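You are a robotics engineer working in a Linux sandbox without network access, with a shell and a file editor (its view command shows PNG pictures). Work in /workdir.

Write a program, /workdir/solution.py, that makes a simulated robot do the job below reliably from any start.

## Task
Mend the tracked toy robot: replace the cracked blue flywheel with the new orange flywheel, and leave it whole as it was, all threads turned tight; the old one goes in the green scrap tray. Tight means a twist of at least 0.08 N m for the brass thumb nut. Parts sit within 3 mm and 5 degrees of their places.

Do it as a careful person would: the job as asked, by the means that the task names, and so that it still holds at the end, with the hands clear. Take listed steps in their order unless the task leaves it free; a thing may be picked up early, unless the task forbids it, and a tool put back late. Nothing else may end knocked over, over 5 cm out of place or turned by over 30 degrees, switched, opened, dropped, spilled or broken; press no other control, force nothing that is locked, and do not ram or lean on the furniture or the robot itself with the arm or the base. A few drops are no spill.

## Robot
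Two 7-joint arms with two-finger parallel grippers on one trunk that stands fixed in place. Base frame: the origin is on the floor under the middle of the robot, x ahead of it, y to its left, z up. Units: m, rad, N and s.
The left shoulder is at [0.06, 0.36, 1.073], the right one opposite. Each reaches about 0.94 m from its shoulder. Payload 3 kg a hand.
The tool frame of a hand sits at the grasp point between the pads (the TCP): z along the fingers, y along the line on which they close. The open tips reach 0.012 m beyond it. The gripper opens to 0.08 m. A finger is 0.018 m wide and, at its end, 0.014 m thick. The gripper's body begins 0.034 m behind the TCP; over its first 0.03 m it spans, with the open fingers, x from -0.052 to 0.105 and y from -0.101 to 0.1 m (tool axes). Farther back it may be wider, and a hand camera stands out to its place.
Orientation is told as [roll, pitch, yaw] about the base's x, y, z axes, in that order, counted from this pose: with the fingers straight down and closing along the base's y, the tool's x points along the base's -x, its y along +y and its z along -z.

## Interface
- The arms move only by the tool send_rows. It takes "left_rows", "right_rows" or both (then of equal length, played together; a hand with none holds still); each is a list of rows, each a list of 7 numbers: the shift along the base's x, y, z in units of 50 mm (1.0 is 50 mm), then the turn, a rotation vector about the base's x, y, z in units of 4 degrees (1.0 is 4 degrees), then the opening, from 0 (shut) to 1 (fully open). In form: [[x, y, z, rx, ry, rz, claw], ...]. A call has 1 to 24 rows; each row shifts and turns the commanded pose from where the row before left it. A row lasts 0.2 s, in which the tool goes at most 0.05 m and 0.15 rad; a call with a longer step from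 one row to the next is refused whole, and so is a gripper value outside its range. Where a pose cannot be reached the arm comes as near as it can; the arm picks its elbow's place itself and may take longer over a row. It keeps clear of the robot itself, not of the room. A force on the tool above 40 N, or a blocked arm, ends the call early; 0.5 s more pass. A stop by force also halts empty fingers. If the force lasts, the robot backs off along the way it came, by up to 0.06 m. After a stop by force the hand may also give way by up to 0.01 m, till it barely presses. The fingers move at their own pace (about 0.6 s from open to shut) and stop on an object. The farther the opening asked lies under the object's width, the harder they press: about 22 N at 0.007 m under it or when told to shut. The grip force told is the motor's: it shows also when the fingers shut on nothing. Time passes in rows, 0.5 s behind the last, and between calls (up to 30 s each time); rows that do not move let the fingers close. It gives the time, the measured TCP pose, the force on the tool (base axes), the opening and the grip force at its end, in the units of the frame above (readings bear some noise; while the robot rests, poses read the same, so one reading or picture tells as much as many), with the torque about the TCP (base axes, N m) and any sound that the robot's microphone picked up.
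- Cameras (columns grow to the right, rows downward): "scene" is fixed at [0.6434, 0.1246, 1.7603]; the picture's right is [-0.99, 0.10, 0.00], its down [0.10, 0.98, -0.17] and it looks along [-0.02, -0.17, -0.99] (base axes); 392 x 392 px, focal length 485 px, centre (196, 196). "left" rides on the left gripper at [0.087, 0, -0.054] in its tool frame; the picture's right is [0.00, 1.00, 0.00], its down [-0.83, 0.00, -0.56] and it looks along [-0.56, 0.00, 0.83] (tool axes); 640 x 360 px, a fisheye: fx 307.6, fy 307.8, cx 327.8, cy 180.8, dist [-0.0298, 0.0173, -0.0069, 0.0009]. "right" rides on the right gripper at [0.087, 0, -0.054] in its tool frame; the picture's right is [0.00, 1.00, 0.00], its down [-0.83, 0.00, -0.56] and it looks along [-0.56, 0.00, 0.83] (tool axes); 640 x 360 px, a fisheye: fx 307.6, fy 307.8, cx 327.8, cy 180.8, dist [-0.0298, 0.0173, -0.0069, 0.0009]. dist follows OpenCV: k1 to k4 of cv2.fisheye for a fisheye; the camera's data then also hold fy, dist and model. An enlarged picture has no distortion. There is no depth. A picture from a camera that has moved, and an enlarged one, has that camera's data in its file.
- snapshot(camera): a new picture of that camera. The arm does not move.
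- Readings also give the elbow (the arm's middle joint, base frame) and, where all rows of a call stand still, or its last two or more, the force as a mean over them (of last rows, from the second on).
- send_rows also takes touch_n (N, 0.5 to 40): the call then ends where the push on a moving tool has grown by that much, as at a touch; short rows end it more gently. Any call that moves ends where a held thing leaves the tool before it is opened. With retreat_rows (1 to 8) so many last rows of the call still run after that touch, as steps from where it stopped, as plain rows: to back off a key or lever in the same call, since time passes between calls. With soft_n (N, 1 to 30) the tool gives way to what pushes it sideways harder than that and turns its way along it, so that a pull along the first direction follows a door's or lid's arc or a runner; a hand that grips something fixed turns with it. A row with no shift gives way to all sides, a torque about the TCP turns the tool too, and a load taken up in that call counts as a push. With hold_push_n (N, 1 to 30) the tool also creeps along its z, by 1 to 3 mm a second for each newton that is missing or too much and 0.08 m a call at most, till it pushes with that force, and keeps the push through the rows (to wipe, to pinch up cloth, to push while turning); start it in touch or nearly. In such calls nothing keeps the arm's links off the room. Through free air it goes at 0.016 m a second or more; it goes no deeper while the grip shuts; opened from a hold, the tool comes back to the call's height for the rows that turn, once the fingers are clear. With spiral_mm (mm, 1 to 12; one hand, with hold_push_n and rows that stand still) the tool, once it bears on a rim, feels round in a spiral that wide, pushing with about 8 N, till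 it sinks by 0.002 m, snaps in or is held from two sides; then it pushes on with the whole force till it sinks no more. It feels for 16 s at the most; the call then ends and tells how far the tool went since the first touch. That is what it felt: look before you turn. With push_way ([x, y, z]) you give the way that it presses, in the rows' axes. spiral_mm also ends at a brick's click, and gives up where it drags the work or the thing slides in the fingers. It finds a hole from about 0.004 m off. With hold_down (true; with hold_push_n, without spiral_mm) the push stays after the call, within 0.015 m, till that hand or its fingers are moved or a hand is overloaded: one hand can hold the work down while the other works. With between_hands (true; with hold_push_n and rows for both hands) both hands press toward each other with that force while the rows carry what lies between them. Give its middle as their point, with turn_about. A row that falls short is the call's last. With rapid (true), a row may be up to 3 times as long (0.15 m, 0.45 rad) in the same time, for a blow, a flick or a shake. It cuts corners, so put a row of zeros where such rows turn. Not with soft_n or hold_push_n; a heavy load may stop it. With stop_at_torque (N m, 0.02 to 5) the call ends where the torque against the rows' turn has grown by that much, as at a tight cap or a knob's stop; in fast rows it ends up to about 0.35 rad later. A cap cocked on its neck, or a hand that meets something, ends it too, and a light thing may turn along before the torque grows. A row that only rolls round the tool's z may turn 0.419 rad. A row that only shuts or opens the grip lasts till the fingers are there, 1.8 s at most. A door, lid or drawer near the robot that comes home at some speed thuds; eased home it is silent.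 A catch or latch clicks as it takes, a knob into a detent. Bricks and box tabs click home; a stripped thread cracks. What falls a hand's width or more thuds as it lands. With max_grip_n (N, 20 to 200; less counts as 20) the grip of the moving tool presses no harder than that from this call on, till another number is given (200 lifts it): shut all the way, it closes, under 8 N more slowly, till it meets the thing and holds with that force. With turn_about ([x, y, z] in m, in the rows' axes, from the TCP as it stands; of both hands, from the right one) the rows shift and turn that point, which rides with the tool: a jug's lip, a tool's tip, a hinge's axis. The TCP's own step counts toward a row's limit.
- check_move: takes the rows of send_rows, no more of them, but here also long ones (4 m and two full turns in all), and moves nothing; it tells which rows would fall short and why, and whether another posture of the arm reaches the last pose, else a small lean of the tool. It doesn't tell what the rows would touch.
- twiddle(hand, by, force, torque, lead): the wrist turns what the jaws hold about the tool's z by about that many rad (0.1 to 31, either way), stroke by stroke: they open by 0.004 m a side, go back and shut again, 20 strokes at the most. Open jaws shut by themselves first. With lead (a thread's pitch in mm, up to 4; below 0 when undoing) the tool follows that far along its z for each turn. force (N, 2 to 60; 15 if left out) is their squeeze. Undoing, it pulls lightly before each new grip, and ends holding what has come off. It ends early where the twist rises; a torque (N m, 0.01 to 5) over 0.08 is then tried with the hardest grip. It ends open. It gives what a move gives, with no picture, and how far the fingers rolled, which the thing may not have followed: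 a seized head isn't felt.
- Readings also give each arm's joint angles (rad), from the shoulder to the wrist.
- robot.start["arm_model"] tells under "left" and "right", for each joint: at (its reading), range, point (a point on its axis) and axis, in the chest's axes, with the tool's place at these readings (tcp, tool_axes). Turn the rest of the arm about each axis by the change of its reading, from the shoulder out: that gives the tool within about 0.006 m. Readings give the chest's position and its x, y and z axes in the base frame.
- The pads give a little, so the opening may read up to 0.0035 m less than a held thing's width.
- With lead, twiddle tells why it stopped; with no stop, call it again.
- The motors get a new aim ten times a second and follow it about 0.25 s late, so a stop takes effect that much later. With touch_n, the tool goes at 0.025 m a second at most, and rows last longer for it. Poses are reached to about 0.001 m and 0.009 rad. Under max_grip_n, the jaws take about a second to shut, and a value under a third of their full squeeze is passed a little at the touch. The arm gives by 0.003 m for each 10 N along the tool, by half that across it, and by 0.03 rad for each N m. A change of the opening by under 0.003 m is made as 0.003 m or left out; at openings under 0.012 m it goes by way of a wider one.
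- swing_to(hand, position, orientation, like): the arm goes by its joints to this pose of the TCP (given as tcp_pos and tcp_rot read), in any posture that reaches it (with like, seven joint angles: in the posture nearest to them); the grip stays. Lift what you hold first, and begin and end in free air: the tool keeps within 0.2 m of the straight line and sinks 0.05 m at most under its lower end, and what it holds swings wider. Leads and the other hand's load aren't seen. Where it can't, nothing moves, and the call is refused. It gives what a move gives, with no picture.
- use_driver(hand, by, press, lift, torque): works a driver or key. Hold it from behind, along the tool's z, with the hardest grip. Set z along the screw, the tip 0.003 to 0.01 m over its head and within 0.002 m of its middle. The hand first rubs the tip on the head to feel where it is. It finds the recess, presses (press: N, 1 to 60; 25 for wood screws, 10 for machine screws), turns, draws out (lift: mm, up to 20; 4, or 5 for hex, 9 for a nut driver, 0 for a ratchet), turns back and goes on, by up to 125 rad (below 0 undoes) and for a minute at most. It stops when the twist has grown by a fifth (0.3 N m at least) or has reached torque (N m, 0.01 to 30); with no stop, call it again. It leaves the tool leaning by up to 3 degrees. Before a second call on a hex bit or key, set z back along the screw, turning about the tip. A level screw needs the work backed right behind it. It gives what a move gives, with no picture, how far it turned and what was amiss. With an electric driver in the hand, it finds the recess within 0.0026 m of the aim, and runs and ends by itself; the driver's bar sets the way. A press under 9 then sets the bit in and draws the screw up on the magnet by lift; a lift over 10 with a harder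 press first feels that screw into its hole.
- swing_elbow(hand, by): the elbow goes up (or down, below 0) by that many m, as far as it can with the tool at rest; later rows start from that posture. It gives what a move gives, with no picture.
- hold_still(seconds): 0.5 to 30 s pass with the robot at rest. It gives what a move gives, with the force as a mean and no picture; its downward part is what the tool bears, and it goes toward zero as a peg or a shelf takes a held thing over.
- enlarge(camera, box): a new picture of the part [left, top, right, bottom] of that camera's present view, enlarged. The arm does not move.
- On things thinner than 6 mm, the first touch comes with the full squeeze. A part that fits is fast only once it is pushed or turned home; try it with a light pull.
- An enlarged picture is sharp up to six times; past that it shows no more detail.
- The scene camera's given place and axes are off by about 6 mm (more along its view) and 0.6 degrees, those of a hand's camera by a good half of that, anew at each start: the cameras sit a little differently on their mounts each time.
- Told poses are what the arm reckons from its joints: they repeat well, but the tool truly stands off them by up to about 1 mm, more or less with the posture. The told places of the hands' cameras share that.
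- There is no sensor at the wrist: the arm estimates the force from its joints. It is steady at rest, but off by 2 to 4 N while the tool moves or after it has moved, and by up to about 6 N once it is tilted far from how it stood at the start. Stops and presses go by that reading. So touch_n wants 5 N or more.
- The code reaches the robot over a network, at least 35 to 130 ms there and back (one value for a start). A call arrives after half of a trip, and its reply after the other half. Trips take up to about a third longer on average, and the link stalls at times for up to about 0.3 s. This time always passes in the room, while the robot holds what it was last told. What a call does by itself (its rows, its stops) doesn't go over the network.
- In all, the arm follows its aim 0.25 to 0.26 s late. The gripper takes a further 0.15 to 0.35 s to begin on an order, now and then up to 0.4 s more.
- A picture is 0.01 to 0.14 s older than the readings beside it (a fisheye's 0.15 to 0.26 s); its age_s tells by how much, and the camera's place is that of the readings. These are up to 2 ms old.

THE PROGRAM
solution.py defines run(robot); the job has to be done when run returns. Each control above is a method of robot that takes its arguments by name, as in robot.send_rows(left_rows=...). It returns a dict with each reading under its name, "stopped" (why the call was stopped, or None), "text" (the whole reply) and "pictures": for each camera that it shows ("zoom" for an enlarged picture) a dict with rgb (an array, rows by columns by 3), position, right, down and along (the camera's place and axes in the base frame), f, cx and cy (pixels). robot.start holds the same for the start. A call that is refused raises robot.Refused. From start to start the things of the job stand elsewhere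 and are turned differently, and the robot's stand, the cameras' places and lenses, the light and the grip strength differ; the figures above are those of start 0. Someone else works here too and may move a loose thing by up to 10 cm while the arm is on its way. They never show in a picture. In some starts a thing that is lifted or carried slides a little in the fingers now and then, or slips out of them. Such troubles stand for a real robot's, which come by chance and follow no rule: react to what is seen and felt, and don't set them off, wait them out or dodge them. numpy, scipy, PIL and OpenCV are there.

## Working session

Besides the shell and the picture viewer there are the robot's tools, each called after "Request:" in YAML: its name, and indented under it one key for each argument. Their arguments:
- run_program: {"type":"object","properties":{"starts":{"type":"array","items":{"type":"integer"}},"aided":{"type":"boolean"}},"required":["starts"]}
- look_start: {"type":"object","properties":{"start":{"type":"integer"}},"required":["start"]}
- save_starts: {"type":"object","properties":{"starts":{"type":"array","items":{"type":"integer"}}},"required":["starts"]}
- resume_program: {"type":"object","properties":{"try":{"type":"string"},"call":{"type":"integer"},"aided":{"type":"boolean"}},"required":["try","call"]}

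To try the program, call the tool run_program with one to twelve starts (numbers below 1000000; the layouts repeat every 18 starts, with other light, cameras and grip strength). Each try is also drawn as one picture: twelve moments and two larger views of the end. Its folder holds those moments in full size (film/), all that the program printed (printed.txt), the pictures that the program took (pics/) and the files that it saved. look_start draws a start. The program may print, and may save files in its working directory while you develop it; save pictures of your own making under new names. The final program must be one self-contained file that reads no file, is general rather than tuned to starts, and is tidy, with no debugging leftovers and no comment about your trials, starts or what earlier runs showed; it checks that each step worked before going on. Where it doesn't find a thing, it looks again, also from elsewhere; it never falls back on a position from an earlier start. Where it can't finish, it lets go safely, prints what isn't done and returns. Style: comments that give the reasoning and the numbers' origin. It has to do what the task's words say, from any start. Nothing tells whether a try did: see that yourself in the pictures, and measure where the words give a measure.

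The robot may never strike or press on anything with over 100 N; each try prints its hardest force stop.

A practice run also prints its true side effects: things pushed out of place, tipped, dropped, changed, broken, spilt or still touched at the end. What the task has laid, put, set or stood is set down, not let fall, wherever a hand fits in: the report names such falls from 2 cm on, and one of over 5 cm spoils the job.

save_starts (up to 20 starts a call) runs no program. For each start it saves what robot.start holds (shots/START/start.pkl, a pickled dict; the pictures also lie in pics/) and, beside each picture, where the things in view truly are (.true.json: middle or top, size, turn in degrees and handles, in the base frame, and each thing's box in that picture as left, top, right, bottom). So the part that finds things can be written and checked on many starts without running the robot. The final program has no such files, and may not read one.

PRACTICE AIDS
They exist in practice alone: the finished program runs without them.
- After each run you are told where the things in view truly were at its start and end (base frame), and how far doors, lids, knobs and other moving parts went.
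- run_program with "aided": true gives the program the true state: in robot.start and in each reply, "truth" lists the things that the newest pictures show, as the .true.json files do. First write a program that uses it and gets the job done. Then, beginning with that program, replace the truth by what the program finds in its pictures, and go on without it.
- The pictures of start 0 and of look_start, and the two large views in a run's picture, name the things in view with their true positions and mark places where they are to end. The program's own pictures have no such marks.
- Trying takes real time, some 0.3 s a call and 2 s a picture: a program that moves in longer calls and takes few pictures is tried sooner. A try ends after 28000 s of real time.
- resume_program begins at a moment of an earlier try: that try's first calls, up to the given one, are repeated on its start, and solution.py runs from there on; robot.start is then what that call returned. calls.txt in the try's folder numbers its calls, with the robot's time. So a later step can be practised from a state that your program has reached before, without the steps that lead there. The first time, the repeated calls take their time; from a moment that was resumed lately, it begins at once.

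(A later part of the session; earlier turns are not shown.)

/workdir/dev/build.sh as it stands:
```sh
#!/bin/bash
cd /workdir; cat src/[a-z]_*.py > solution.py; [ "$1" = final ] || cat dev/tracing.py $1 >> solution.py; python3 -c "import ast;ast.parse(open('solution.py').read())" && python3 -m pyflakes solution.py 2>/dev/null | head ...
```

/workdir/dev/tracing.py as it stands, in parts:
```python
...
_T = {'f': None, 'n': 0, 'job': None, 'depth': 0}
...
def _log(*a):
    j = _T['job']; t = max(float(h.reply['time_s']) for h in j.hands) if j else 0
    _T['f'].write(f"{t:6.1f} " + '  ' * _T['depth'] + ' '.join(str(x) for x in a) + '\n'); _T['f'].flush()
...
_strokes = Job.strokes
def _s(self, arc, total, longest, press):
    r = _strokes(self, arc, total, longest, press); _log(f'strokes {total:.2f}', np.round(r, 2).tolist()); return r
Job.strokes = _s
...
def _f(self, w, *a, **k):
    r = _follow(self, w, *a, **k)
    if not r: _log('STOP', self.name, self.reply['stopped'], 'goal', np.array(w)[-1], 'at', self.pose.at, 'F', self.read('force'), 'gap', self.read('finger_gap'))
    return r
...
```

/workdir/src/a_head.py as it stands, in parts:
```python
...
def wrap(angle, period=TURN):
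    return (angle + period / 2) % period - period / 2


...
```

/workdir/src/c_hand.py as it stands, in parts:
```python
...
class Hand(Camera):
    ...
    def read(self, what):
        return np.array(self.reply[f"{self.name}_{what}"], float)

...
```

```bash
cd /workdir/runs/020_start1; cut -c1-190 trace.txt
```

```text
   0.0 survey
   4.1   find old pic1
   4.1     fit pic2 wheel <[0.6255, 0.0145, 0.8634] yaw 86.7 tilt 1.0 s 0.80> off [-1.5, -6.5, 28.4]
   4.1     -> <[0.6255, 0.0145, 0.8634] yaw 86.7 tilt 1.0 s 0.80>
  11.9   fit pic4 wheel <[0.6127, 0.0162, 0.8516] yaw 87.9 tilt 0.5 s 0.78> off [-12.8, 1.7, -11.8]
  11.9   camera [ 0. -0.  0.] [-0.12  0.02  0.01] [0.6121 0.0164 0.852 ] misfit 0.6 None
  15.9   fit pic6 wheel <[0.6148, 0.0183, 0.8516] yaw 86.5 tilt 0.3 s 0.71> off [2.7, 1.9, -0.5]
  15.9   camera [-1.7  0.4  0.3] [-0.18  0.    0.05] [0.6126 0.0185 0.852 ] misfit 0.5 None
  19.7   fit pic8 wheel <[0.6124, 0.0196, 0.8523] yaw 87.7 tilt 0.3 s 0.77> off [-0.2, 1.1, 0.3]
  19.7   camera [-2.1  0.4  0.3] [-0.23  0.    0.06] [0.6124 0.0189 0.8522] misfit 0.4 None
  23.5   fit pic10 wheel <[0.6122, 0.0189, 0.8522] yaw 86.5 tilt 0.2 s 0.78> off [-0.2, 0.0, 0.0]
  23.5   camera [-2.2  0.3  0.2] [-0.25  0.01  0.07] [0.6123 0.0189 0.8523] misfit 0.3 None
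  27.8   fit pic11 wheel <[0.6255, 0.0144, 0.8637] yaw 87.0 tilt 1.1 s 0.85> off [13.2, -4.5, 11.4]
  27.8   find_all
  27.8     find toy pic12
  27.8       fit_flat pic13 toy <[0.6128, 0.019, 0.8633] yaw -92.8 tilt 0.0 s 0.99> off [0.8, 1.0, 0.0]
  27.8       -> <[0.6128, 0.019, 0.8633] yaw -92.8 tilt 0.0 s 0.99>
  27.8     find tray pic12
  27.8       fit_flat pic tray <[0.6905, -0.1307, 0.7963] yaw 2.8 tilt 0.0 s 0.71> off [2.0, -0.2, 0.0]
  27.8       -> <[0.6905, -0.1307, 0.7963] yaw 2.8 tilt 0.0 s 0.71>
  27.8     find nut pic12
  27.8       fit pic15 nut <[0.612, 0.0185, 0.8684] yaw 4.4 tilt 1.6 s 0.92> off [-0.3, -0.4, 2.1]
  27.8       -> <[0.612, 0.0185, 0.8684] yaw 4.4 tilt 1.6 s 0.92>
  27.8     find old pic12
  27.8       fit pic16 wheel <[0.6123, 0.0191, 0.8515] yaw 86.7 tilt 1.0 s 0.92> off [0.0, 0.2, -0.8]
  27.8       -> <[0.6123, 0.0191, 0.8515] yaw 86.7 tilt 1.0 s 0.92>
  27.8     find new pic12
  27.8       fit pic17 wheel <[0.6123, 0.0189, 0.8522] yaw 86.8 tilt 1.1 s 0.84> off [-0.4, -0.0, -0.1]
  27.8       fit pic18 wheel <[0.7094, 0.2182, 0.8052] yaw -85.9 tilt 0.9 s 0.93> off [4.4, 11.2, -26.1]
  27.8       -> <[0.7094, 0.2182, 0.8052] yaw -85.9 tilt 0.9 s 0.93>
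  27.8     -> pic12
  36.4   fit pic19 wheel <[0.6122, 0.02, 0.8526] yaw 87.3 tilt 0.2 s 0.85> off [-0.2, 0.9, 0.3]
  36.4   camera [-2.9 -0.2 -0.1] [-0.33  0.1   0.09] [0.6123 0.0192 0.8526] misfit 0.3 None
  40.2   fit pic20 wheel <[0.6125, 0.0193, 0.8524] yaw 88.0 tilt 0.3 s 0.88> off [0.2, 0.1, -0.2]
  40.2   camera [-2.9 -0.3 -0.2] [-0.38  0.09  0.05] [0.6123 0.0192 0.8526] misfit 0.7 None
  44.0   fit pic21 wheel <[0.6123, 0.0188, 0.8524] yaw 86.6 tilt 0.0 s 0.80> off [-0.0, -0.4, -0.3]
  44.0   camera [-3.1 -0.4 -0.2] [-0.38  0.11  0.05] [0.6123 0.0191 0.8525] misfit 0.8 None
  47.8   fit pic22 wheel <[0.6123, 0.019, 0.8525] yaw 88.2 tilt 0.3 s 0.86> off [0.0, -0.1, -0.0]
  47.8   camera [-3.  -0.4 -0.3] [-0.42  0.08  0.  ] [0.6123 0.019  0.8526] misfit 1.1 None
  56.6   STOP left stopped in row 13 (left hand): the force on the tool changed by as much as was asked; the commanded pose now lies on the row's line, as far along as the tool got goal [ 0.
  57.6   camera [-3.   1.8 -3.6] [-0.42  0.08  0.  ] [0.6123 0.019  0.8567] misfit 1.1 0.8567
  57.6 remove_nut
  59.4   over_nut -> [-3.8030 0.9470]
  59.4   fit pic23 nut <[0.6123, 0.0192, 0.8711] yaw 4.6 tilt 0.1 s 0.89> off [-0.0, 0.1, 0.4]
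  59.4   fit pic23 wheel <[0.6123, 0.019, 0.8566] yaw 87.4 tilt 0.1 s 0.85> off [0.0, -0.2, -0.1]
  59.4   nut_rise -> 0.0000
  59.4   fit_flat pic24 toy <[0.6122, 0.019, 0.8676] yaw -92.9 tilt 0.0 s 0.80> off [-0.1, -0.2, -0.1]
  79.2   strokes 1.20 [0.11, 0.05, -0.06, 0.06]
 105.6   strokes 14.14 [-0.01, 0.0, 0.02]
 105.6   fit pic25 nut <[0.6127, 0.0185, 0.8732] yaw 0.2 tilt 0.2 s 0.90> off [0.4, -0.7, -0.3]
 105.6   fit pic25 wheel <[0.6129, 0.0186, 0.8565] yaw 90.7 tilt 0.1 s 0.79> off [0.2, 0.3, -0.1]
 105.6   nut_rise -> 0.0022
 133.3   strokes 14.14 [-0.02, 0.02, 0.0]
 133.3   fit pic26 nut <[0.6127, 0.0179, 0.8753] yaw 0.3 tilt 0.2 s 0.88> off [0.1, -0.6, -0.2]
 133.3   fit pic26 wheel <[0.6129, 0.0179, 0.8564] yaw 91.1 tilt 0.2 s 0.88> off [-0.0, -0.0, -0.1]
 133.3   nut_rise -> 0.0044
 158.6   strokes 11.91 [0.0, -0.01, 0.04]
 160.0   set_aside nut
 160.0     take nut [Place([0.713, 0.014, 0.815]) Place([0.713, 0.029, 0.815]) Place([0.713, -0.001, 0.815])]
 160.0       choose_grip nut [Place([0.713, 0.014, 0.815]) Place([0.713, 0.029, 0.815]) Place([0.713, -0.001, 0.815])] -> Grip(left lean 0.00 yaw -1.57 w 0.024)
 160.0       close_on nut Grip(left lean 0.00 yaw -1.57 w 0.024)
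 164.5         fit pic27 nut <[0.6137, 0.0175, 0.8771] yaw -3.3 tilt 0.1 s 0.92> off [1.0, -0.4, 0.4]
 167.9         fit pic28 nut <[0.6138, 0.0181, 0.8765] yaw -3.3 tilt 0.1 s 0.91> off [0.1, 0.6, -0.6]
 169.4       try_lifting_nut left
 170.6         fit pic29 wheel <[0.6134, 0.0176, 0.8564] yaw 92.7 tilt 0.1 s 0.74> off [-0.6, -0.5, 0.1]
 172.1       fit pic30 nut <[0.6135, 0.0178, 0.8946] yaw -3.5 tilt 0.2 s 0.95> off [0.1, -0.4, 0.5]
 172.1       -> left
 172.1     lay left [Place([0.713, 0.014, 0.815]) Place([0.713, 0.029, 0.815]) Place([0.713, -0.001, 0.815])]
 172.1       choose_place left [Place([0.713, 0.014, 0.815]) Place([0.713, 0.029, 0.815]) Place([0.713, -0.001, 0.815])] -> [Place([0.653, 0.149, 0.815]) -1.6581]
 176.3       fit pic31 nut <[0.6526, 0.1495, 0.8255] yaw -8.1 tilt 0.0 s 0.91> off [-0.2, 0.0, -0.4]
 180.3       STOP left stopped in row 8 (left hand): the force on the tool changed by as much as was asked; the commanded pose now lies on the row's line, as far along as the tool got goal [
 180.3       lower_onto left [0.6528, 0.1493, 0.8147] -> True
 180.3       release left
 182.8       fit pic32 nut <[0.6531, 0.1497, 0.8147] yaw -9.0 tilt 0.2 s 0.93> off [-0.6, 0.6, 0.3]
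 182.8 scrap_old
 182.8   take old [Place([0.69, -0.131, 0.815])]
 182.8     choose_grip old [Place([0.69, -0.131, 0.815])] -> Grip(left lean 0.00 yaw -1.03 w 0.048)
 182.8     close_on old Grip(left lean 0.00 yaw -1.03 w 0.048)
 185.7       fit pic33 wheel <[0.6135, 0.0177, 0.8565] yaw 92.8 tilt 0.1 s 0.82> off [-0.5, -0.4, 0.1]
 189.1       fit pic34 wheel <[0.6134, 0.0176, 0.8562] yaw 93.4 tilt 0.1 s 0.77> off [-0.2, -0.1, -0.3]
 193.1     fit pic35 wheel <[0.6138, 0.0177, 0.8863] yaw 94.0 tilt 0.3 s 0.80> off [0.7, 0.8, 0.3]
 193.1     -> left
 193.1   choose_place left [Place([0.69, -0.131, 0.815])] -> [Place([0.69, -0.131, 0.815]) -0.8235]
 193.1   lay left [Place([0.69, -0.131, 0.815])]
 193.1     choose_place left [Place([0.69, -0.131, 0.815])] -> [Place([0.69, -0.131, 0.815]) -0.8235]
 197.0     fit_flat pic tray <[0.6908, -0.1301, 0.8006] yaw 3.0 tilt 0.0 s 0.87> off [0.4, 0.6, -0.1]
 197.0     fit pic37 wheel <[0.6902, -0.13, 0.849] yaw 102.6 tilt 0.3 s 0.82> off [-0.1, -0.0, 0.0]
 202.6     STOP left stopped in row 9 (left hand): the force on the tool changed by as much as was asked; the commanded pose now lies on the row's line, as far along as the tool got goal [ 0
 202.6     lower_onto left [0.6905, -0.1307, 0.8147] -> True
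 202.6     release left
 205.1     fit pic38 wheel <[0.6902, -0.1297, 0.8148] yaw 103.4 tilt 0.1 s 0.85> off [-0.8, 1.0, 0.6]
 205.1 mount new 3.1472
 205.1   take new [Place([0.613, 0.018, 0.857])]
 205.1     choose_grip new [Place([0.613, 0.018, 0.857])] -> Grip(left lean 0.00 yaw -0.63 w 0.048)
 205.1     close_on new Grip(left lean 0.00 yaw -0.63 w 0.048)
 208.6       fit pic39 wheel <[0.7081, 0.2179, 0.8105] yaw -85.0 tilt 0.1 s 0.90> off [-1.4, -0.3, 1.0]
 211.9       fit pic40 wheel <[0.708, 0.2184, 0.8109] yaw -84.4 tilt 0.1 s 0.88> off [-0.1, 0.5, 0.4]
 214.9     fit pic41 wheel <[0.7078, 0.2182, 0.8182] yaw -85.4 tilt 0.1 s 0.87> off [-0.1, -0.1, -0.6]
 214.9     -> left
 214.9   choose_place left [Place([0.613, 0.018, 0.857])] -> [Place([0.613, 0.018, 0.857]) -0.7368]
 219.8   fit pic42 stud <[0.6141, 0.0179, 0.8676] yaw -0.0 tilt 0.1 s 0.89> off [0.9, 0.3, -0.1]
 219.8   inspect_stud left -> [0.6141, 0.0179, 0.8676]
 219.8   fit pic43 wheel <[0.613, 0.0174, 0.9238] yaw -92.0 tilt 0.1 s 0.83> off [0.1, -0.0, 0.2]
 219.8   fit_flat pic44 toy <[0.6139, 0.0182, 0.8677] yaw -86.9 tilt 0.0 s 0.85> off [-0.2, 0.3, -0.0]
 223.3   fit pic45 wheel <[0.6141, 0.0177, 0.8738] yaw -89.1 tilt 0.1 s 0.86> off [-0.3, -0.1, 0.0]
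 227.1   STOP left stopped in row 8 (left hand): the force on the tool changed by as much as was asked; the commanded pose now lies on the row's line, as far along as the tool got goal [ 0.6
 227.1   lower_onto left [0.6141, 0.0179, 0.8567] -> True
 227.1   release left
 229.4   fit pic46 wheel <[0.6139, 0.0179, 0.8567] yaw -88.3 tilt 0.1 s 0.92> off [-0.5, 0.5, 0.3]
 229.4 mount nut
 229.4   take nut [Place([0.614, 0.018, 0.871])]
 229.4     choose_grip nut [Place([0.614, 0.018, 0.871])] -> Grip(left lean 0.00 yaw -1.73 w 0.024)
 229.4     close_on nut Grip(left lean 0.00 yaw -1.73 w 0.024)
 232.8       fit pic47 nut <[0.654, 0.1465, 0.8011] yaw -12.2 tilt 0.4 s 0.05> off [1.0, -3.2, -13.6]
 232.8       fit pic49 nut <[0.8556, 0.0716, 0.8225] yaw -4.7 tilt 1.6 s 0.30> off [3.6, -4.9, -13.2]
 232.8       fit pic50 nut <[0.8506, 0.0573, 0.8235] yaw 4.7 tilt 1.2 s 0.25> off [34.6, -38.7, -12.2]
 232.8       fit pic51 nut <[0.7167, 0.099, 0.8146] yaw 0.9 tilt 0.1 s 0.90> off [13.2, -31.5, -21.1]
 232.8 PRINT Trying to put the nut back on: the thumb nut lies otherwise than was planned for.
 232.8 back_off
 236.0 mount nut
 236.0   take nut [Place([0.614, 0.018, 0.871])]
 236.0     choose_grip nut [Place([0.614, 0.018, 0.871])] -> Grip(left lean 0.00 yaw -0.33 w 0.024)
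 236.0     close_on nut Grip(left lean 0.00 yaw -0.33 w 0.024)
 239.4       fit pic52 nut <[0.7165, 0.0987, 0.8148] yaw 0.9 tilt 0.1 s 0.91> off [-0.1, -0.4, 0.2]
 242.8       fit pic53 nut <[0.7167, 0.0988, 0.8148] yaw 0.9 tilt 0.2 s 0.92> off [0.1, 0.1, -0.0]
 245.4     fit pic54 nut <[0.7173, 0.099, 0.8229] yaw 0.8 tilt 0.4 s 0.93> off [0.0, 0.4, 0.0]
 245.4     -> left
 245.4   choose_place left [Place([0.614, 0.018, 0.871])] -> [Place([0.614, 0.018, 0.871]) -0.3334]
 249.4   fit pic55 wheel <[0.6144, 0.0176, 0.8573] yaw -87.6 tilt 0.1 s 0.86> off [0.4, -0.3, 0.6]
 249.4   inspect_stud left -> [0.6139, 0.0181, 0.8683]
 249.4   fit pic56 nut <[0.6131, 0.0187, 0.9041] yaw 0.9 tilt 0.1 s 0.94> off [-0.3, -0.2, -0.1]
 256.1   fit pic57 nut <[0.614, 0.0185, 0.8771] yaw 0.8 tilt 0.1 s 0.91> off [0.2, -0.0, 0.1]
 257.7   STOP left stopped in row 4 (left hand): the force on the tool changed by as much as was asked; the commanded pose now lies on the row's line, as far along as the tool got goal [ 0.6
 257.7   lower_onto left [0.6139, 0.0181, 0.8767] -> True
 257.7   release left
 260.2   fit pic58 nut <[0.6139, 0.0184, 0.8771] yaw 0.9 tilt 0.0 s 0.93> off [-0.2, 0.2, -0.1]
 260.2 tighten
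 263.4   over_nut -> [-3.8029 0.9471]
 263.4   fit pic59 nut <[0.6143, 0.0181, 0.8773] yaw 0.9 tilt 0.1 s 0.90> off [0.4, -0.3, 0.2]
 263.4   fit pic59 wheel <[0.6147, 0.0174, 0.8568] yaw -87.3 tilt 0.1 s 0.85> off [0.1, -0.1, -0.4]
 263.4   nut_rise -> 0.0060
 290.4   strokes -14.14 [-0.0, -0.02, -0.02]
 290.4   fit pic60 nut <[0.6149, 0.018, 0.8747] yaw 0.8 tilt 0.1 s 0.88> off [0.7, -0.1, -0.3]
 290.4   fit pic60 wheel <[0.615, 0.0178, 0.8565] yaw -88.0 tilt 0.1 s 0.95> off [-0.3, 0.4, -0.3]
 290.4   nut_rise -> 0.0037
 318.0   strokes -14.14 [-0.03, -0.0, -0.01]
 318.0   fit pic61 nut <[0.6152, 0.018, 0.8725] yaw 0.7 tilt 0.1 s 0.89> off [0.3, -0.0, 0.0]
 318.0   fit pic61 wheel <[0.6151, 0.0179, 0.8564] yaw -90.1 tilt 0.1 s 0.88> off [-0.2, 0.2, -0.1]
 318.0   nut_rise -> 0.0016
 334.9   strokes -7.13 [0.03, -0.0]
 334.9   fit pic62 nut <[0.6159, 0.0185, 0.8712] yaw -7.6 tilt 0.1 s 0.87> off [0.7, 0.5, -0.2]
 334.9   fit pic62 wheel <[0.6158, 0.018, 0.8564] yaw -92.1 tilt 0.1 s 0.89> off [-0.0, -0.4, 0.0]
 334.9   nut_rise -> 0.0003
 341.4   strokes -0.30 [0.03]
 346.7   strokes -0.30 [-0.02]
 351.9   strokes -0.30 [0.01]
 357.1   strokes -0.30 [0.01]
 362.4   strokes -0.30 [-0.02]
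 368.2   strokes -0.30 [0.02]
 373.4   strokes -0.30 [0.11]
 379.0   strokes -0.22 [0.09]
 384.1   strokes -0.22 [0.04]
 388.9   strokes -0.30 [0.05]
 394.1   strokes -0.30 [0.02]
 399.3   strokes -0.30 [0.09]
 404.3   strokes -0.22 [-0.05]
 409.3   strokes -0.30 [0.01]
 414.2   strokes -0.30 [-0.0]
 419.0   strokes -0.30 [-0.04]
 423.9   strokes -0.30 [0.05]
 429.2   strokes -0.30 [0.01]
 434.4   strokes -0.30 [0.02]
 439.6   strokes -0.30 [0.05]
 444.9   strokes -0.30 [0.21]
 449.6   strokes -0.22 [0.18]
 455.0   strokes -0.22 [0.17]
 456.3   fit pic63 nut <[0.6163, 0.0199, 0.8709] yaw 0.8 tilt 0.2 s 0.89> off [0.4, 1.4, 0.2]
 456.3   fit pic63 wheel <[0.6159, 0.0192, 0.8564] yaw -99.7 tilt 0.2 s 0.86> off [-0.3, -0.3, 0.0]
 456.3   nut_rise -> -0.0000
 456.3   fit_flat pic64 toy <[0.6163, 0.0196, 0.8675] yaw -100.9 tilt 0.0 s 0.77> off [0.1, -0.1, -0.2]
 456.3 lug_error -> -0.0152
 456.3 last_look
 456.3   find_all
 461.0     find toy pic65
 461.0       fit_flat pic66 toy <[0.6168, 0.0196, 0.8677] yaw -100.9 tilt 0.0 s 0.97> off [0.6, -0.2, 0.0]
 461.0       -> <[0.6168, 0.0196, 0.8677] yaw -100.9 tilt 0.0 s 0.97>
 461.0     find tray pic65
 461.0       fit_flat pic tray <[0.6905, -0.1307, 0.8007] yaw 2.8 tilt 0.0 s 0.71> off [-0.3, -0.6, 0.0]
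 461.0       -> <[0.6905, -0.1307, 0.8007] yaw 2.8 tilt 0.0 s 0.71>
 461.0     find nut pic65
 461.0       fit pic68 nut <[0.616, 0.0194, 0.8709] yaw 0.8 tilt 1.5 s 0.80> off [-0.3, -0.5, -0.0]
 461.0       -> <[0.616, 0.0194, 0.8709] yaw 0.8 tilt 1.5 s 0.80>
 461.0     find old pic65
 461.0       fit pic69 wheel <[0.6901, -0.1297, 0.8159] yaw 103.0 tilt 0.3 s 0.84> off [-0.1, 0.1, 1.1]
 461.0       -> <[0.6901, -0.1297, 0.8159] yaw 103.0 tilt 0.3 s 0.84>
 461.0     find new pic65
 461.0       fit pic70 wheel <[0.6159, 0.0191, 0.8561] yaw -100.3 tilt 1.0 s 0.93> off [-0.0, -0.1, -0.3]
 461.0       -> <[0.6159, 0.0191, 0.8561] yaw -100.3 tilt 1.0 s 0.93>
 461.0     -> pic65
 461.0 lug_error -> -0.0152
 461.0 PRINT The toy robot is mended.
 461.0 END pictures 70 real 571
```

View /workdir/runs/020_start1/map.png

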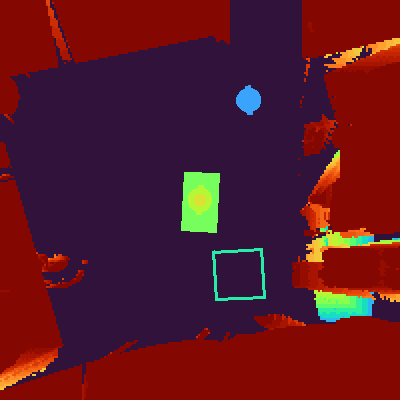

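```bash
cd /workdir; python3 - <<'E'
p='/workdir/dev/tracing.py'; s=open(p).read()
s=s.replace("""    if not r: _log('STOP'""","""    tr = {t['name']: t for t in self.reply.get('truth', []) if 'centre' in t}
    if tr and _T.get('stroking'):
        n, t = tr.get('brass thumb nut'), tr.get('tracked toy robot')
        if n and t: _T['st'].append(f"[{np.degrees(self.read('tcp_rot')[2]):.0f} n{wrap(n['yaw']-t['yaw'],360):.0f} t{t['yaw']:.0f} F{self.read('force')[2]:.0f} M{self.read('moment')[2]:.2f}]")
    if not r: _log('STOP'""")
s=s.replace("""    r = _strokes(self, arc, total, longest, press); _log(f'strokes {total:.2f}', np.round(r, 2).tolist()); return r""",
"""    _T.update(stroking=True, st=[]); r = _strokes(self, arc, total, longest, press); _T['stroking'] = False
    _log(f'strokes {total:.2f}', np.round(r, 2).tolist(), *_T['st'][:12]); return r""")
s=s.replace("self.reply['stopped'], 'goal'","str(self.reply['stopped'])[:75], 'goal'")
open(p,'w').write(s)
E
dev/build.sh
```

```text
1620 solution.py
```

Request:
run_program:
  starts: [0,2,3,16,17,7]
  aided: true

```text
start 0: the program ran to its end; ended at 814 s after 526 calls; force stops 0; side effects: none; picture: runs/021_start0/film.png
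truly, at the start (base frame, m): tracked toy robot middle [0.819, -0.135, 0.833], turned -117.0 degrees; orange flywheel middle [0.726, 0.2, 0.805], turned 54.0 degrees; brass thumb nut middle [0.821, -0.131, 0.863], turned -117.0 degrees; cracked blue flywheel middle [0.821, -0.131, 0.851], turned -117.0 degrees; green scrap tray top [0.693, -0.004, 0.804], turned 94.0 degrees; green scrap tray middle [0.693, -0.004, 0.813], turned 94.0 degrees
truly, at the end (base frame, m): tracked toy robot middle [0.835, -0.122, 0.833], turned 168.0 degrees; orange flywheel middle [0.839, -0.123, 0.851], turned -6.0 degrees; brass thumb nut middle [0.84, -0.123, 0.863], turned -53.0 degrees; cracked blue flywheel middle [0.695, -0.003, 0.809], turned -94.0 degrees; green scrap tray top [0.693, -0.004, 0.804], turned 94.0 degrees; red score dial middle [1.003, -0.127, 0.817], turned to 0.0 degrees (shut 0.0, open 200.0); green scrap tray middle [0.693, -0.004, 0.813], turned 94.0 degrees; trophy cup middle [0.985, 0.0, 0.853], turned -100.0 degrees; blue score dial middle [1.003, -0.218, 0.817], turned to 0.0 degrees (shut 0.0, open 200.0); index card middle [1.15, -0.17, 0.8], turned -87.0 degrees; marker pen middle [1.23, -0.065, 0.809], turned -8.0 degrees
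truly, parts that move: red score dial turns from 0 (shut) to 200 (open) degrees: 0 at the start, 0 to 0 on the way, 0 at the end; blue score dial turns from 0 (shut) to 200 (open) degrees: 0 at the start, 0 to 0 on the way, 0 at the end; white flipper toy robot rear wheels turns from 0 (shut) to 360 (open) degrees: -0 at the start, -0 to -0 on the way, -0 at the end; white flipper toy robot front wheels turns from 0 (shut) to 360 (open) degrees: -0 at the start, -0 to -0 on the way, -0 at the end; grey scoop of the white robot turns from 0 (shut) to 70 (open) degrees: -0 at the start, -0 to -0 on the way, -0 at the end
Trying to tighten the nut: the nut does not get tight.
Trying to set the wheel's lugs straight: the hand has no room to turn the wheel.
Trying to set the wheel's lugs straight: the hand has no room to turn the wheel.
Trying to set the wheel's lugs straight: the hand has no room to turn the wheel.
Trying to set the wheel's lugs straight: the hand has no room to turn the wheel.
Trying to set the wheel's lugs straight: the hand has no room to turn the wheel.
Trying to set the wheel's lugs straight: the hand has no room to turn the wheel.
Trying to set the wheel's lugs straight: the hand has no room to turn the wheel.
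Trying to set the wheel's lugs straight: the hand has no room to turn the wheel.
Not done: could not set the wheel's lugs straight, nor do what comes after it.

start 2: the program ran to its end; ended at 629 s after 412 calls; force stops 0; side effects: none; picture: runs/021_start2/film.png
truly, at the start (base frame, m): tracked toy robot middle [0.537, 0.091, 0.833], turned -145.0 degrees; orange flywheel middle [0.513, 0.21, 0.805], turned 144.0 degrees; brass thumb nut middle [0.54, 0.093, 0.863], turned -145.0 degrees; cracked blue flywheel middle [0.54, 0.093, 0.851], turned -145.0 degrees; green scrap tray top [0.59, -0.08, 0.804], turned -87.0 degrees; green scrap tray middle [0.59, -0.08, 0.813], turned -87.0 degrees; blue score dial middle [0.803, -0.119, 0.817], turned to 0.0 degrees (shut 0.0, open 200.0); red score dial middle [0.803, -0.027, 0.817], turned to 0.0 degrees (shut 0.0, open 200.0); trophy cup middle [0.785, 0.1, 0.853], turned -100.0 degrees
truly, at the end (base frame, m): tracked toy robot middle [0.539, 0.097, 0.833], turned -161.0 degrees; orange flywheel middle [0.542, 0.098, 0.851], turned -162.0 degrees; brass thumb nut middle [0.543, 0.098, 0.863], turned -13.0 degrees; cracked blue flywheel middle [0.59, -0.08, 0.809], turned -144.0 degrees; green scrap tray top [0.59, -0.08, 0.804], turned -87.0 degrees
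truly, parts that move: blue score dial turns from 0 (shut) to 200 (open) degrees: 0 at the start, 0 to 0 on the way, 0 at the end; red score dial turns from 0 (shut) to 200 (open) degrees: 0 at the start, 0 to 0 on the way, 0 at the end; white flipper toy robot rear wheels turns from 0 (shut) to 360 (open) degrees: -0 at the start, -0 to -0 on the way, -0 at the end; white flipper toy robot front wheels turns from 0 (shut) to 360 (open) degrees: -0 at the start, -0 to -0 on the way, -0 at the end; grey scoop of the white robot turns from 0 (shut) to 70 (open) degrees: -0 at the start, -0 to -0 on the way, -0 at the end
Trying to put on the new wheel: there is no way to take the orange flywheel.
Trying to tighten the nut: the nut does not get tight.
Trying to set the wheel's lugs straight: the nut is not on the wheel as it was.
The toy robot is mended.

start 3: the program ran to its end; ended at 634 s after 402 calls; force stops 0; side effects: none; picture: runs/021_start3/film.png
truly, at the start (base frame, m): tracked toy robot middle [0.718, -0.019, 0.833], turned -178.0 degrees; orange flywheel middle [0.62, 0.113, 0.805], turned 143.0 degrees; brass thumb nut middle [0.722, -0.018, 0.863], turned -178.0 degrees; cracked blue flywheel middle [0.722, -0.019, 0.851], turned -178.0 degrees; green scrap tray top [0.639, -0.153, 0.804], turned 60.0 degrees; green scrap tray middle [0.639, -0.153, 0.813], turned 60.0 degrees; blue armour brick middle [0.841, 0.275, 0.842], turned 10.0 degrees; white flipper toy robot rear wheels middle [0.844, 0.275, 0.811], turned to -0.0 degrees (shut 0.0, open 360.0); white flipper toy robot middle [0.881, 0.282, 0.819], turned 10.0 degrees; white flipper toy robot front wheels middle [0.888, 0.283, 0.811], turned to -0.0 degrees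 (shut 0.0, open 360.0); grey scoop of the white robot middle [0.898, 0.285, 0.824], turned to -0.0 degrees (shut 0.0, open 70.0); blue score dial middle [0.853, -0.269, 0.817], turned to 0.0 degrees (shut 0.0, open 200.0); red score dial middle [0.853, -0.177, 0.817], turned to 0.0 degrees (shut 0.0, open 200.0); trophy cup middle [0.835, -0.05, 0.853], turned -100.0 degrees
truly, at the end (base frame, m): tracked toy robot middle [0.715, -0.02, 0.833], turned -171.0 degrees; orange flywheel middle [0.719, -0.02, 0.851], turned -171.0 degrees; brass thumb nut middle [0.719, -0.02, 0.863], turned -93.0 degrees; cracked blue flywheel middle [0.639, -0.152, 0.809], turned -175.0 degrees; green scrap tray top [0.639, -0.153, 0.804], turned 60.0 degrees
truly, parts that move: white flipper toy robot rear wheels turns from 0 (shut) to 360 (open) degrees: -0 at the start, -0 to -0 on the way, -0 at the end; white flipper toy robot front wheels turns from 0 (shut) to 360 (open) degrees: -0 at the start, -0 to -0 on the way, -0 at the end; grey scoop of the white robot turns from 0 (shut) to 70 (open) degrees: -0 at the start, -0 to -0 on the way, -0 at the end; blue score dial turns from 0 (shut) to 200 (open) degrees: 0 at the start, 0 to 0 on the way, 0 at the end; red score dial turns from 0 (shut) to 200 (open) degrees: 0 at the start, 0 to 0 on the way, 0 at the end; bell plunger slides from 0 (shut) to 6 (open) mm: -0 at the start, -0 to -0 on the way, -0 at the end; dial turns from 0 (shut) to 355 (open) degrees: 0 at the start, 0 to 0 on the way, 0 at the end
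Trying to put on the new wheel: there is no way to take the orange flywheel.
The toy robot is mended.

start 16: the program ran to its end; ended at 563 s after 357 calls; force stops 0; side effects: none; picture: runs/021_start16/film.png
truly, at the start (base frame, m): tracked toy robot middle [0.554, 0.069, 0.833], turned -120.0 degrees; orange flywheel middle [0.687, 0.139, 0.805], turned -83.0 degrees; brass thumb nut middle [0.557, 0.073, 0.863], turned -120.0 degrees; cracked blue flywheel middle [0.557, 0.073, 0.851], turned -120.0 degrees; green scrap tray top [0.59, -0.08, 0.804], turned -87.0 degrees; green scrap tray middle [0.59, -0.08, 0.813], turned -87.0 degrees; blue score dial middle [0.803, -0.119, 0.817], turned to 0.0 degrees (shut 0.0, open 200.0); red score dial middle [0.803, -0.027, 0.817], turned to 0.0 degrees (shut 0.0, open 200.0); blue armour brick middle [0.791, 0.425, 0.842], turned 10.0 degrees; trophy cup middle [0.785, 0.1, 0.853], turned -100.0 degrees; white flipper toy robot rear wheels middle [0.794, 0.425, 0.811], turned to -0.0 degrees (shut 0.0, open 360.0); white flipper toy robot middle [0.831, 0.432, 0.819], turned 10.0 degrees
truly, at the end (base frame, m): tracked toy robot middle [0.555, 0.072, 0.833], turned -131.0 degrees; orange flywheel middle [0.558, 0.075, 0.851], turned -134.0 degrees; brass thumb nut middle [0.558, 0.075, 0.863], turned -98.0 degrees; cracked blue flywheel middle [0.589, -0.081, 0.809], turned -114.0 degrees; green scrap tray top [0.59, -0.08, 0.804], turned -87.0 degrees
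truly, parts that move: blue score dial turns from 0 (shut) to 200 (open) degrees: 0 at the start, 0 to 0 on the way, 0 at the end; red score dial turns from 0 (shut) to 200 (open) degrees: 0 at the start, 0 to 0 on the way, 0 at the end; white flipper toy robot rear wheels turns from 0 (shut) to 360 (open) degrees: -0 at the start, -0 to -0 on the way, -0 at the end; white flipper toy robot front wheels turns from 0 (shut) to 360 (open) degrees: -0 at the start, -0 to -0 on the way, -0 at the end; grey scoop of the white robot turns from 0 (shut) to 70 (open) degrees: -0 at the start, -0 to -0 on the way, -0 at the end
Trying to take off the nut: the thumb nut found no footing where it was to be laid.
Trying to lay the nut aside: the thumb nut found no footing where it was to be laid.
Trying to put on the new wheel: there is no way to take the orange flywheel.
The toy robot is mended.

start 17: the program ran to its end; ended at 503 s after 307 calls; force stops 0; side effects: none; picture: runs/021_start17/film.png
truly, at the start (base frame, m): tracked toy robot middle [0.724, 0.013, 0.833], turned -88.0 degrees; orange flywheel middle [0.873, 0.07, 0.805], turned -4.0 degrees; brass thumb nut middle [0.724, 0.017, 0.863], turned -88.0 degrees; cracked blue flywheel middle [0.724, 0.017, 0.851], turned -88.0 degrees; green scrap tray top [0.79, -0.13, 0.804], turned -87.0 degrees; green scrap tray middle [0.79, -0.13, 0.813], turned -87.0 degrees
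truly, at the end (base frame, m): tracked toy robot middle [0.723, 0.014, 0.833], turned -79.0 degrees; orange flywheel middle [0.722, 0.018, 0.851], turned -78.0 degrees; brass thumb nut middle [0.723, 0.018, 0.863], turned 22.0 degrees; cracked blue flywheel middle [0.791, -0.131, 0.809], turned -98.0 degrees; green scrap tray top [0.79, -0.13, 0.804], turned -87.0 degrees
truly, parts that move: red score dial turns from 0 (shut) to 200 (open) degrees: 0 at the start, 0 to 0 on the way, 0 at the end; blue score dial turns from 0 (shut) to 200 (open) degrees: 0 at the start, 0 to 0 on the way, 0 at the end; white flipper toy robot rear wheels turns from 0 (shut) to 360 (open) degrees: -0 at the start, -0 to -0 on the way, -0 at the end; white flipper toy robot front wheels turns from 0 (shut) to 360 (open) degrees: -0 at the start, -0 to -0 on the way, -0 at the end; grey scoop of the white robot turns from 0 (shut) to 70 (open) degrees: -0 at the start, -0 to -0 on the way, -0 at the end
Trying to take off the nut: the nut is not free of the thread yet.
Trying to put on the new wheel: there is no way to take the orange flywheel.
The toy robot is mended.

start 7: the program ran to its end; ended at 77 s after 91 calls; force stops 0; side effects: none; picture: runs/021_start7/film.png
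truly, at the start (base frame, m): tracked toy robot middle [0.755, 0.016, 0.833], turned -126.0 degrees; orange flywheel middle [0.624, 0.008, 0.805], turned -139.0 degrees; brass thumb nut middle [0.757, 0.02, 0.863], turned -126.0 degrees; cracked blue flywheel middle [0.757, 0.02, 0.851], turned -126.0 degrees; green scrap tray top [0.69, -0.13, 0.804], turned -87.0 degrees; green scrap tray middle [0.69, -0.13, 0.813], turned -87.0 degrees
truly, at the end (base frame, m): tracked toy robot middle [0.755, 0.016, 0.833], turned -126.0 degrees; orange flywheel middle [0.624, 0.008, 0.805], turned -139.0 degrees; brass thumb nut middle [0.757, 0.02, 0.863], turned -126.0 degrees; cracked blue flywheel middle [0.757, 0.02, 0.851], turned -126.0 degrees; green scrap tray top [0.69, -0.13, 0.804], turned -87.0 degrees
truly, parts that move: red score dial turns from 0 (shut) to 200 (open) degrees: 0 at the start, 0 to 0 on the way, 0 at the end; blue score dial turns from 0 (shut) to 200 (open) degrees: 0 at the start, 0 to 0 on the way, 0 at the end; white flipper toy robot rear wheels turns from 0 (shut) to 360 (open) degrees: -0 at the start, -0 to -0 on the way, -0 at the end; grey scoop of the white robot turns from 0 (shut) to 70 (open) degrees: -0 at the start, -0 to -0 on the way, -0 at the end; white flipper toy robot front wheels turns from 0 (shut) to 360 (open) degrees: -0 at the start, -0 to -0 on the way, -0 at the end
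Trying to take off the nut: the hand has no room to turn the nut.
Trying to take off the nut: the hand has no room to turn the nut.
Trying to take off the nut: the hand has no room to turn the nut.
Trying to take off the nut: the hand has no room to turn the nut.
Trying to take off the nut: the hand has no room to turn the nut.
Trying to take off the nut: the hand has no room to turn the nut.
Trying to take off the nut: the hand has no room to turn the nut.
Trying to take off the nut: the hand has no room to turn the nut.
Not done: could not take off the nut, nor do what comes after it.
```

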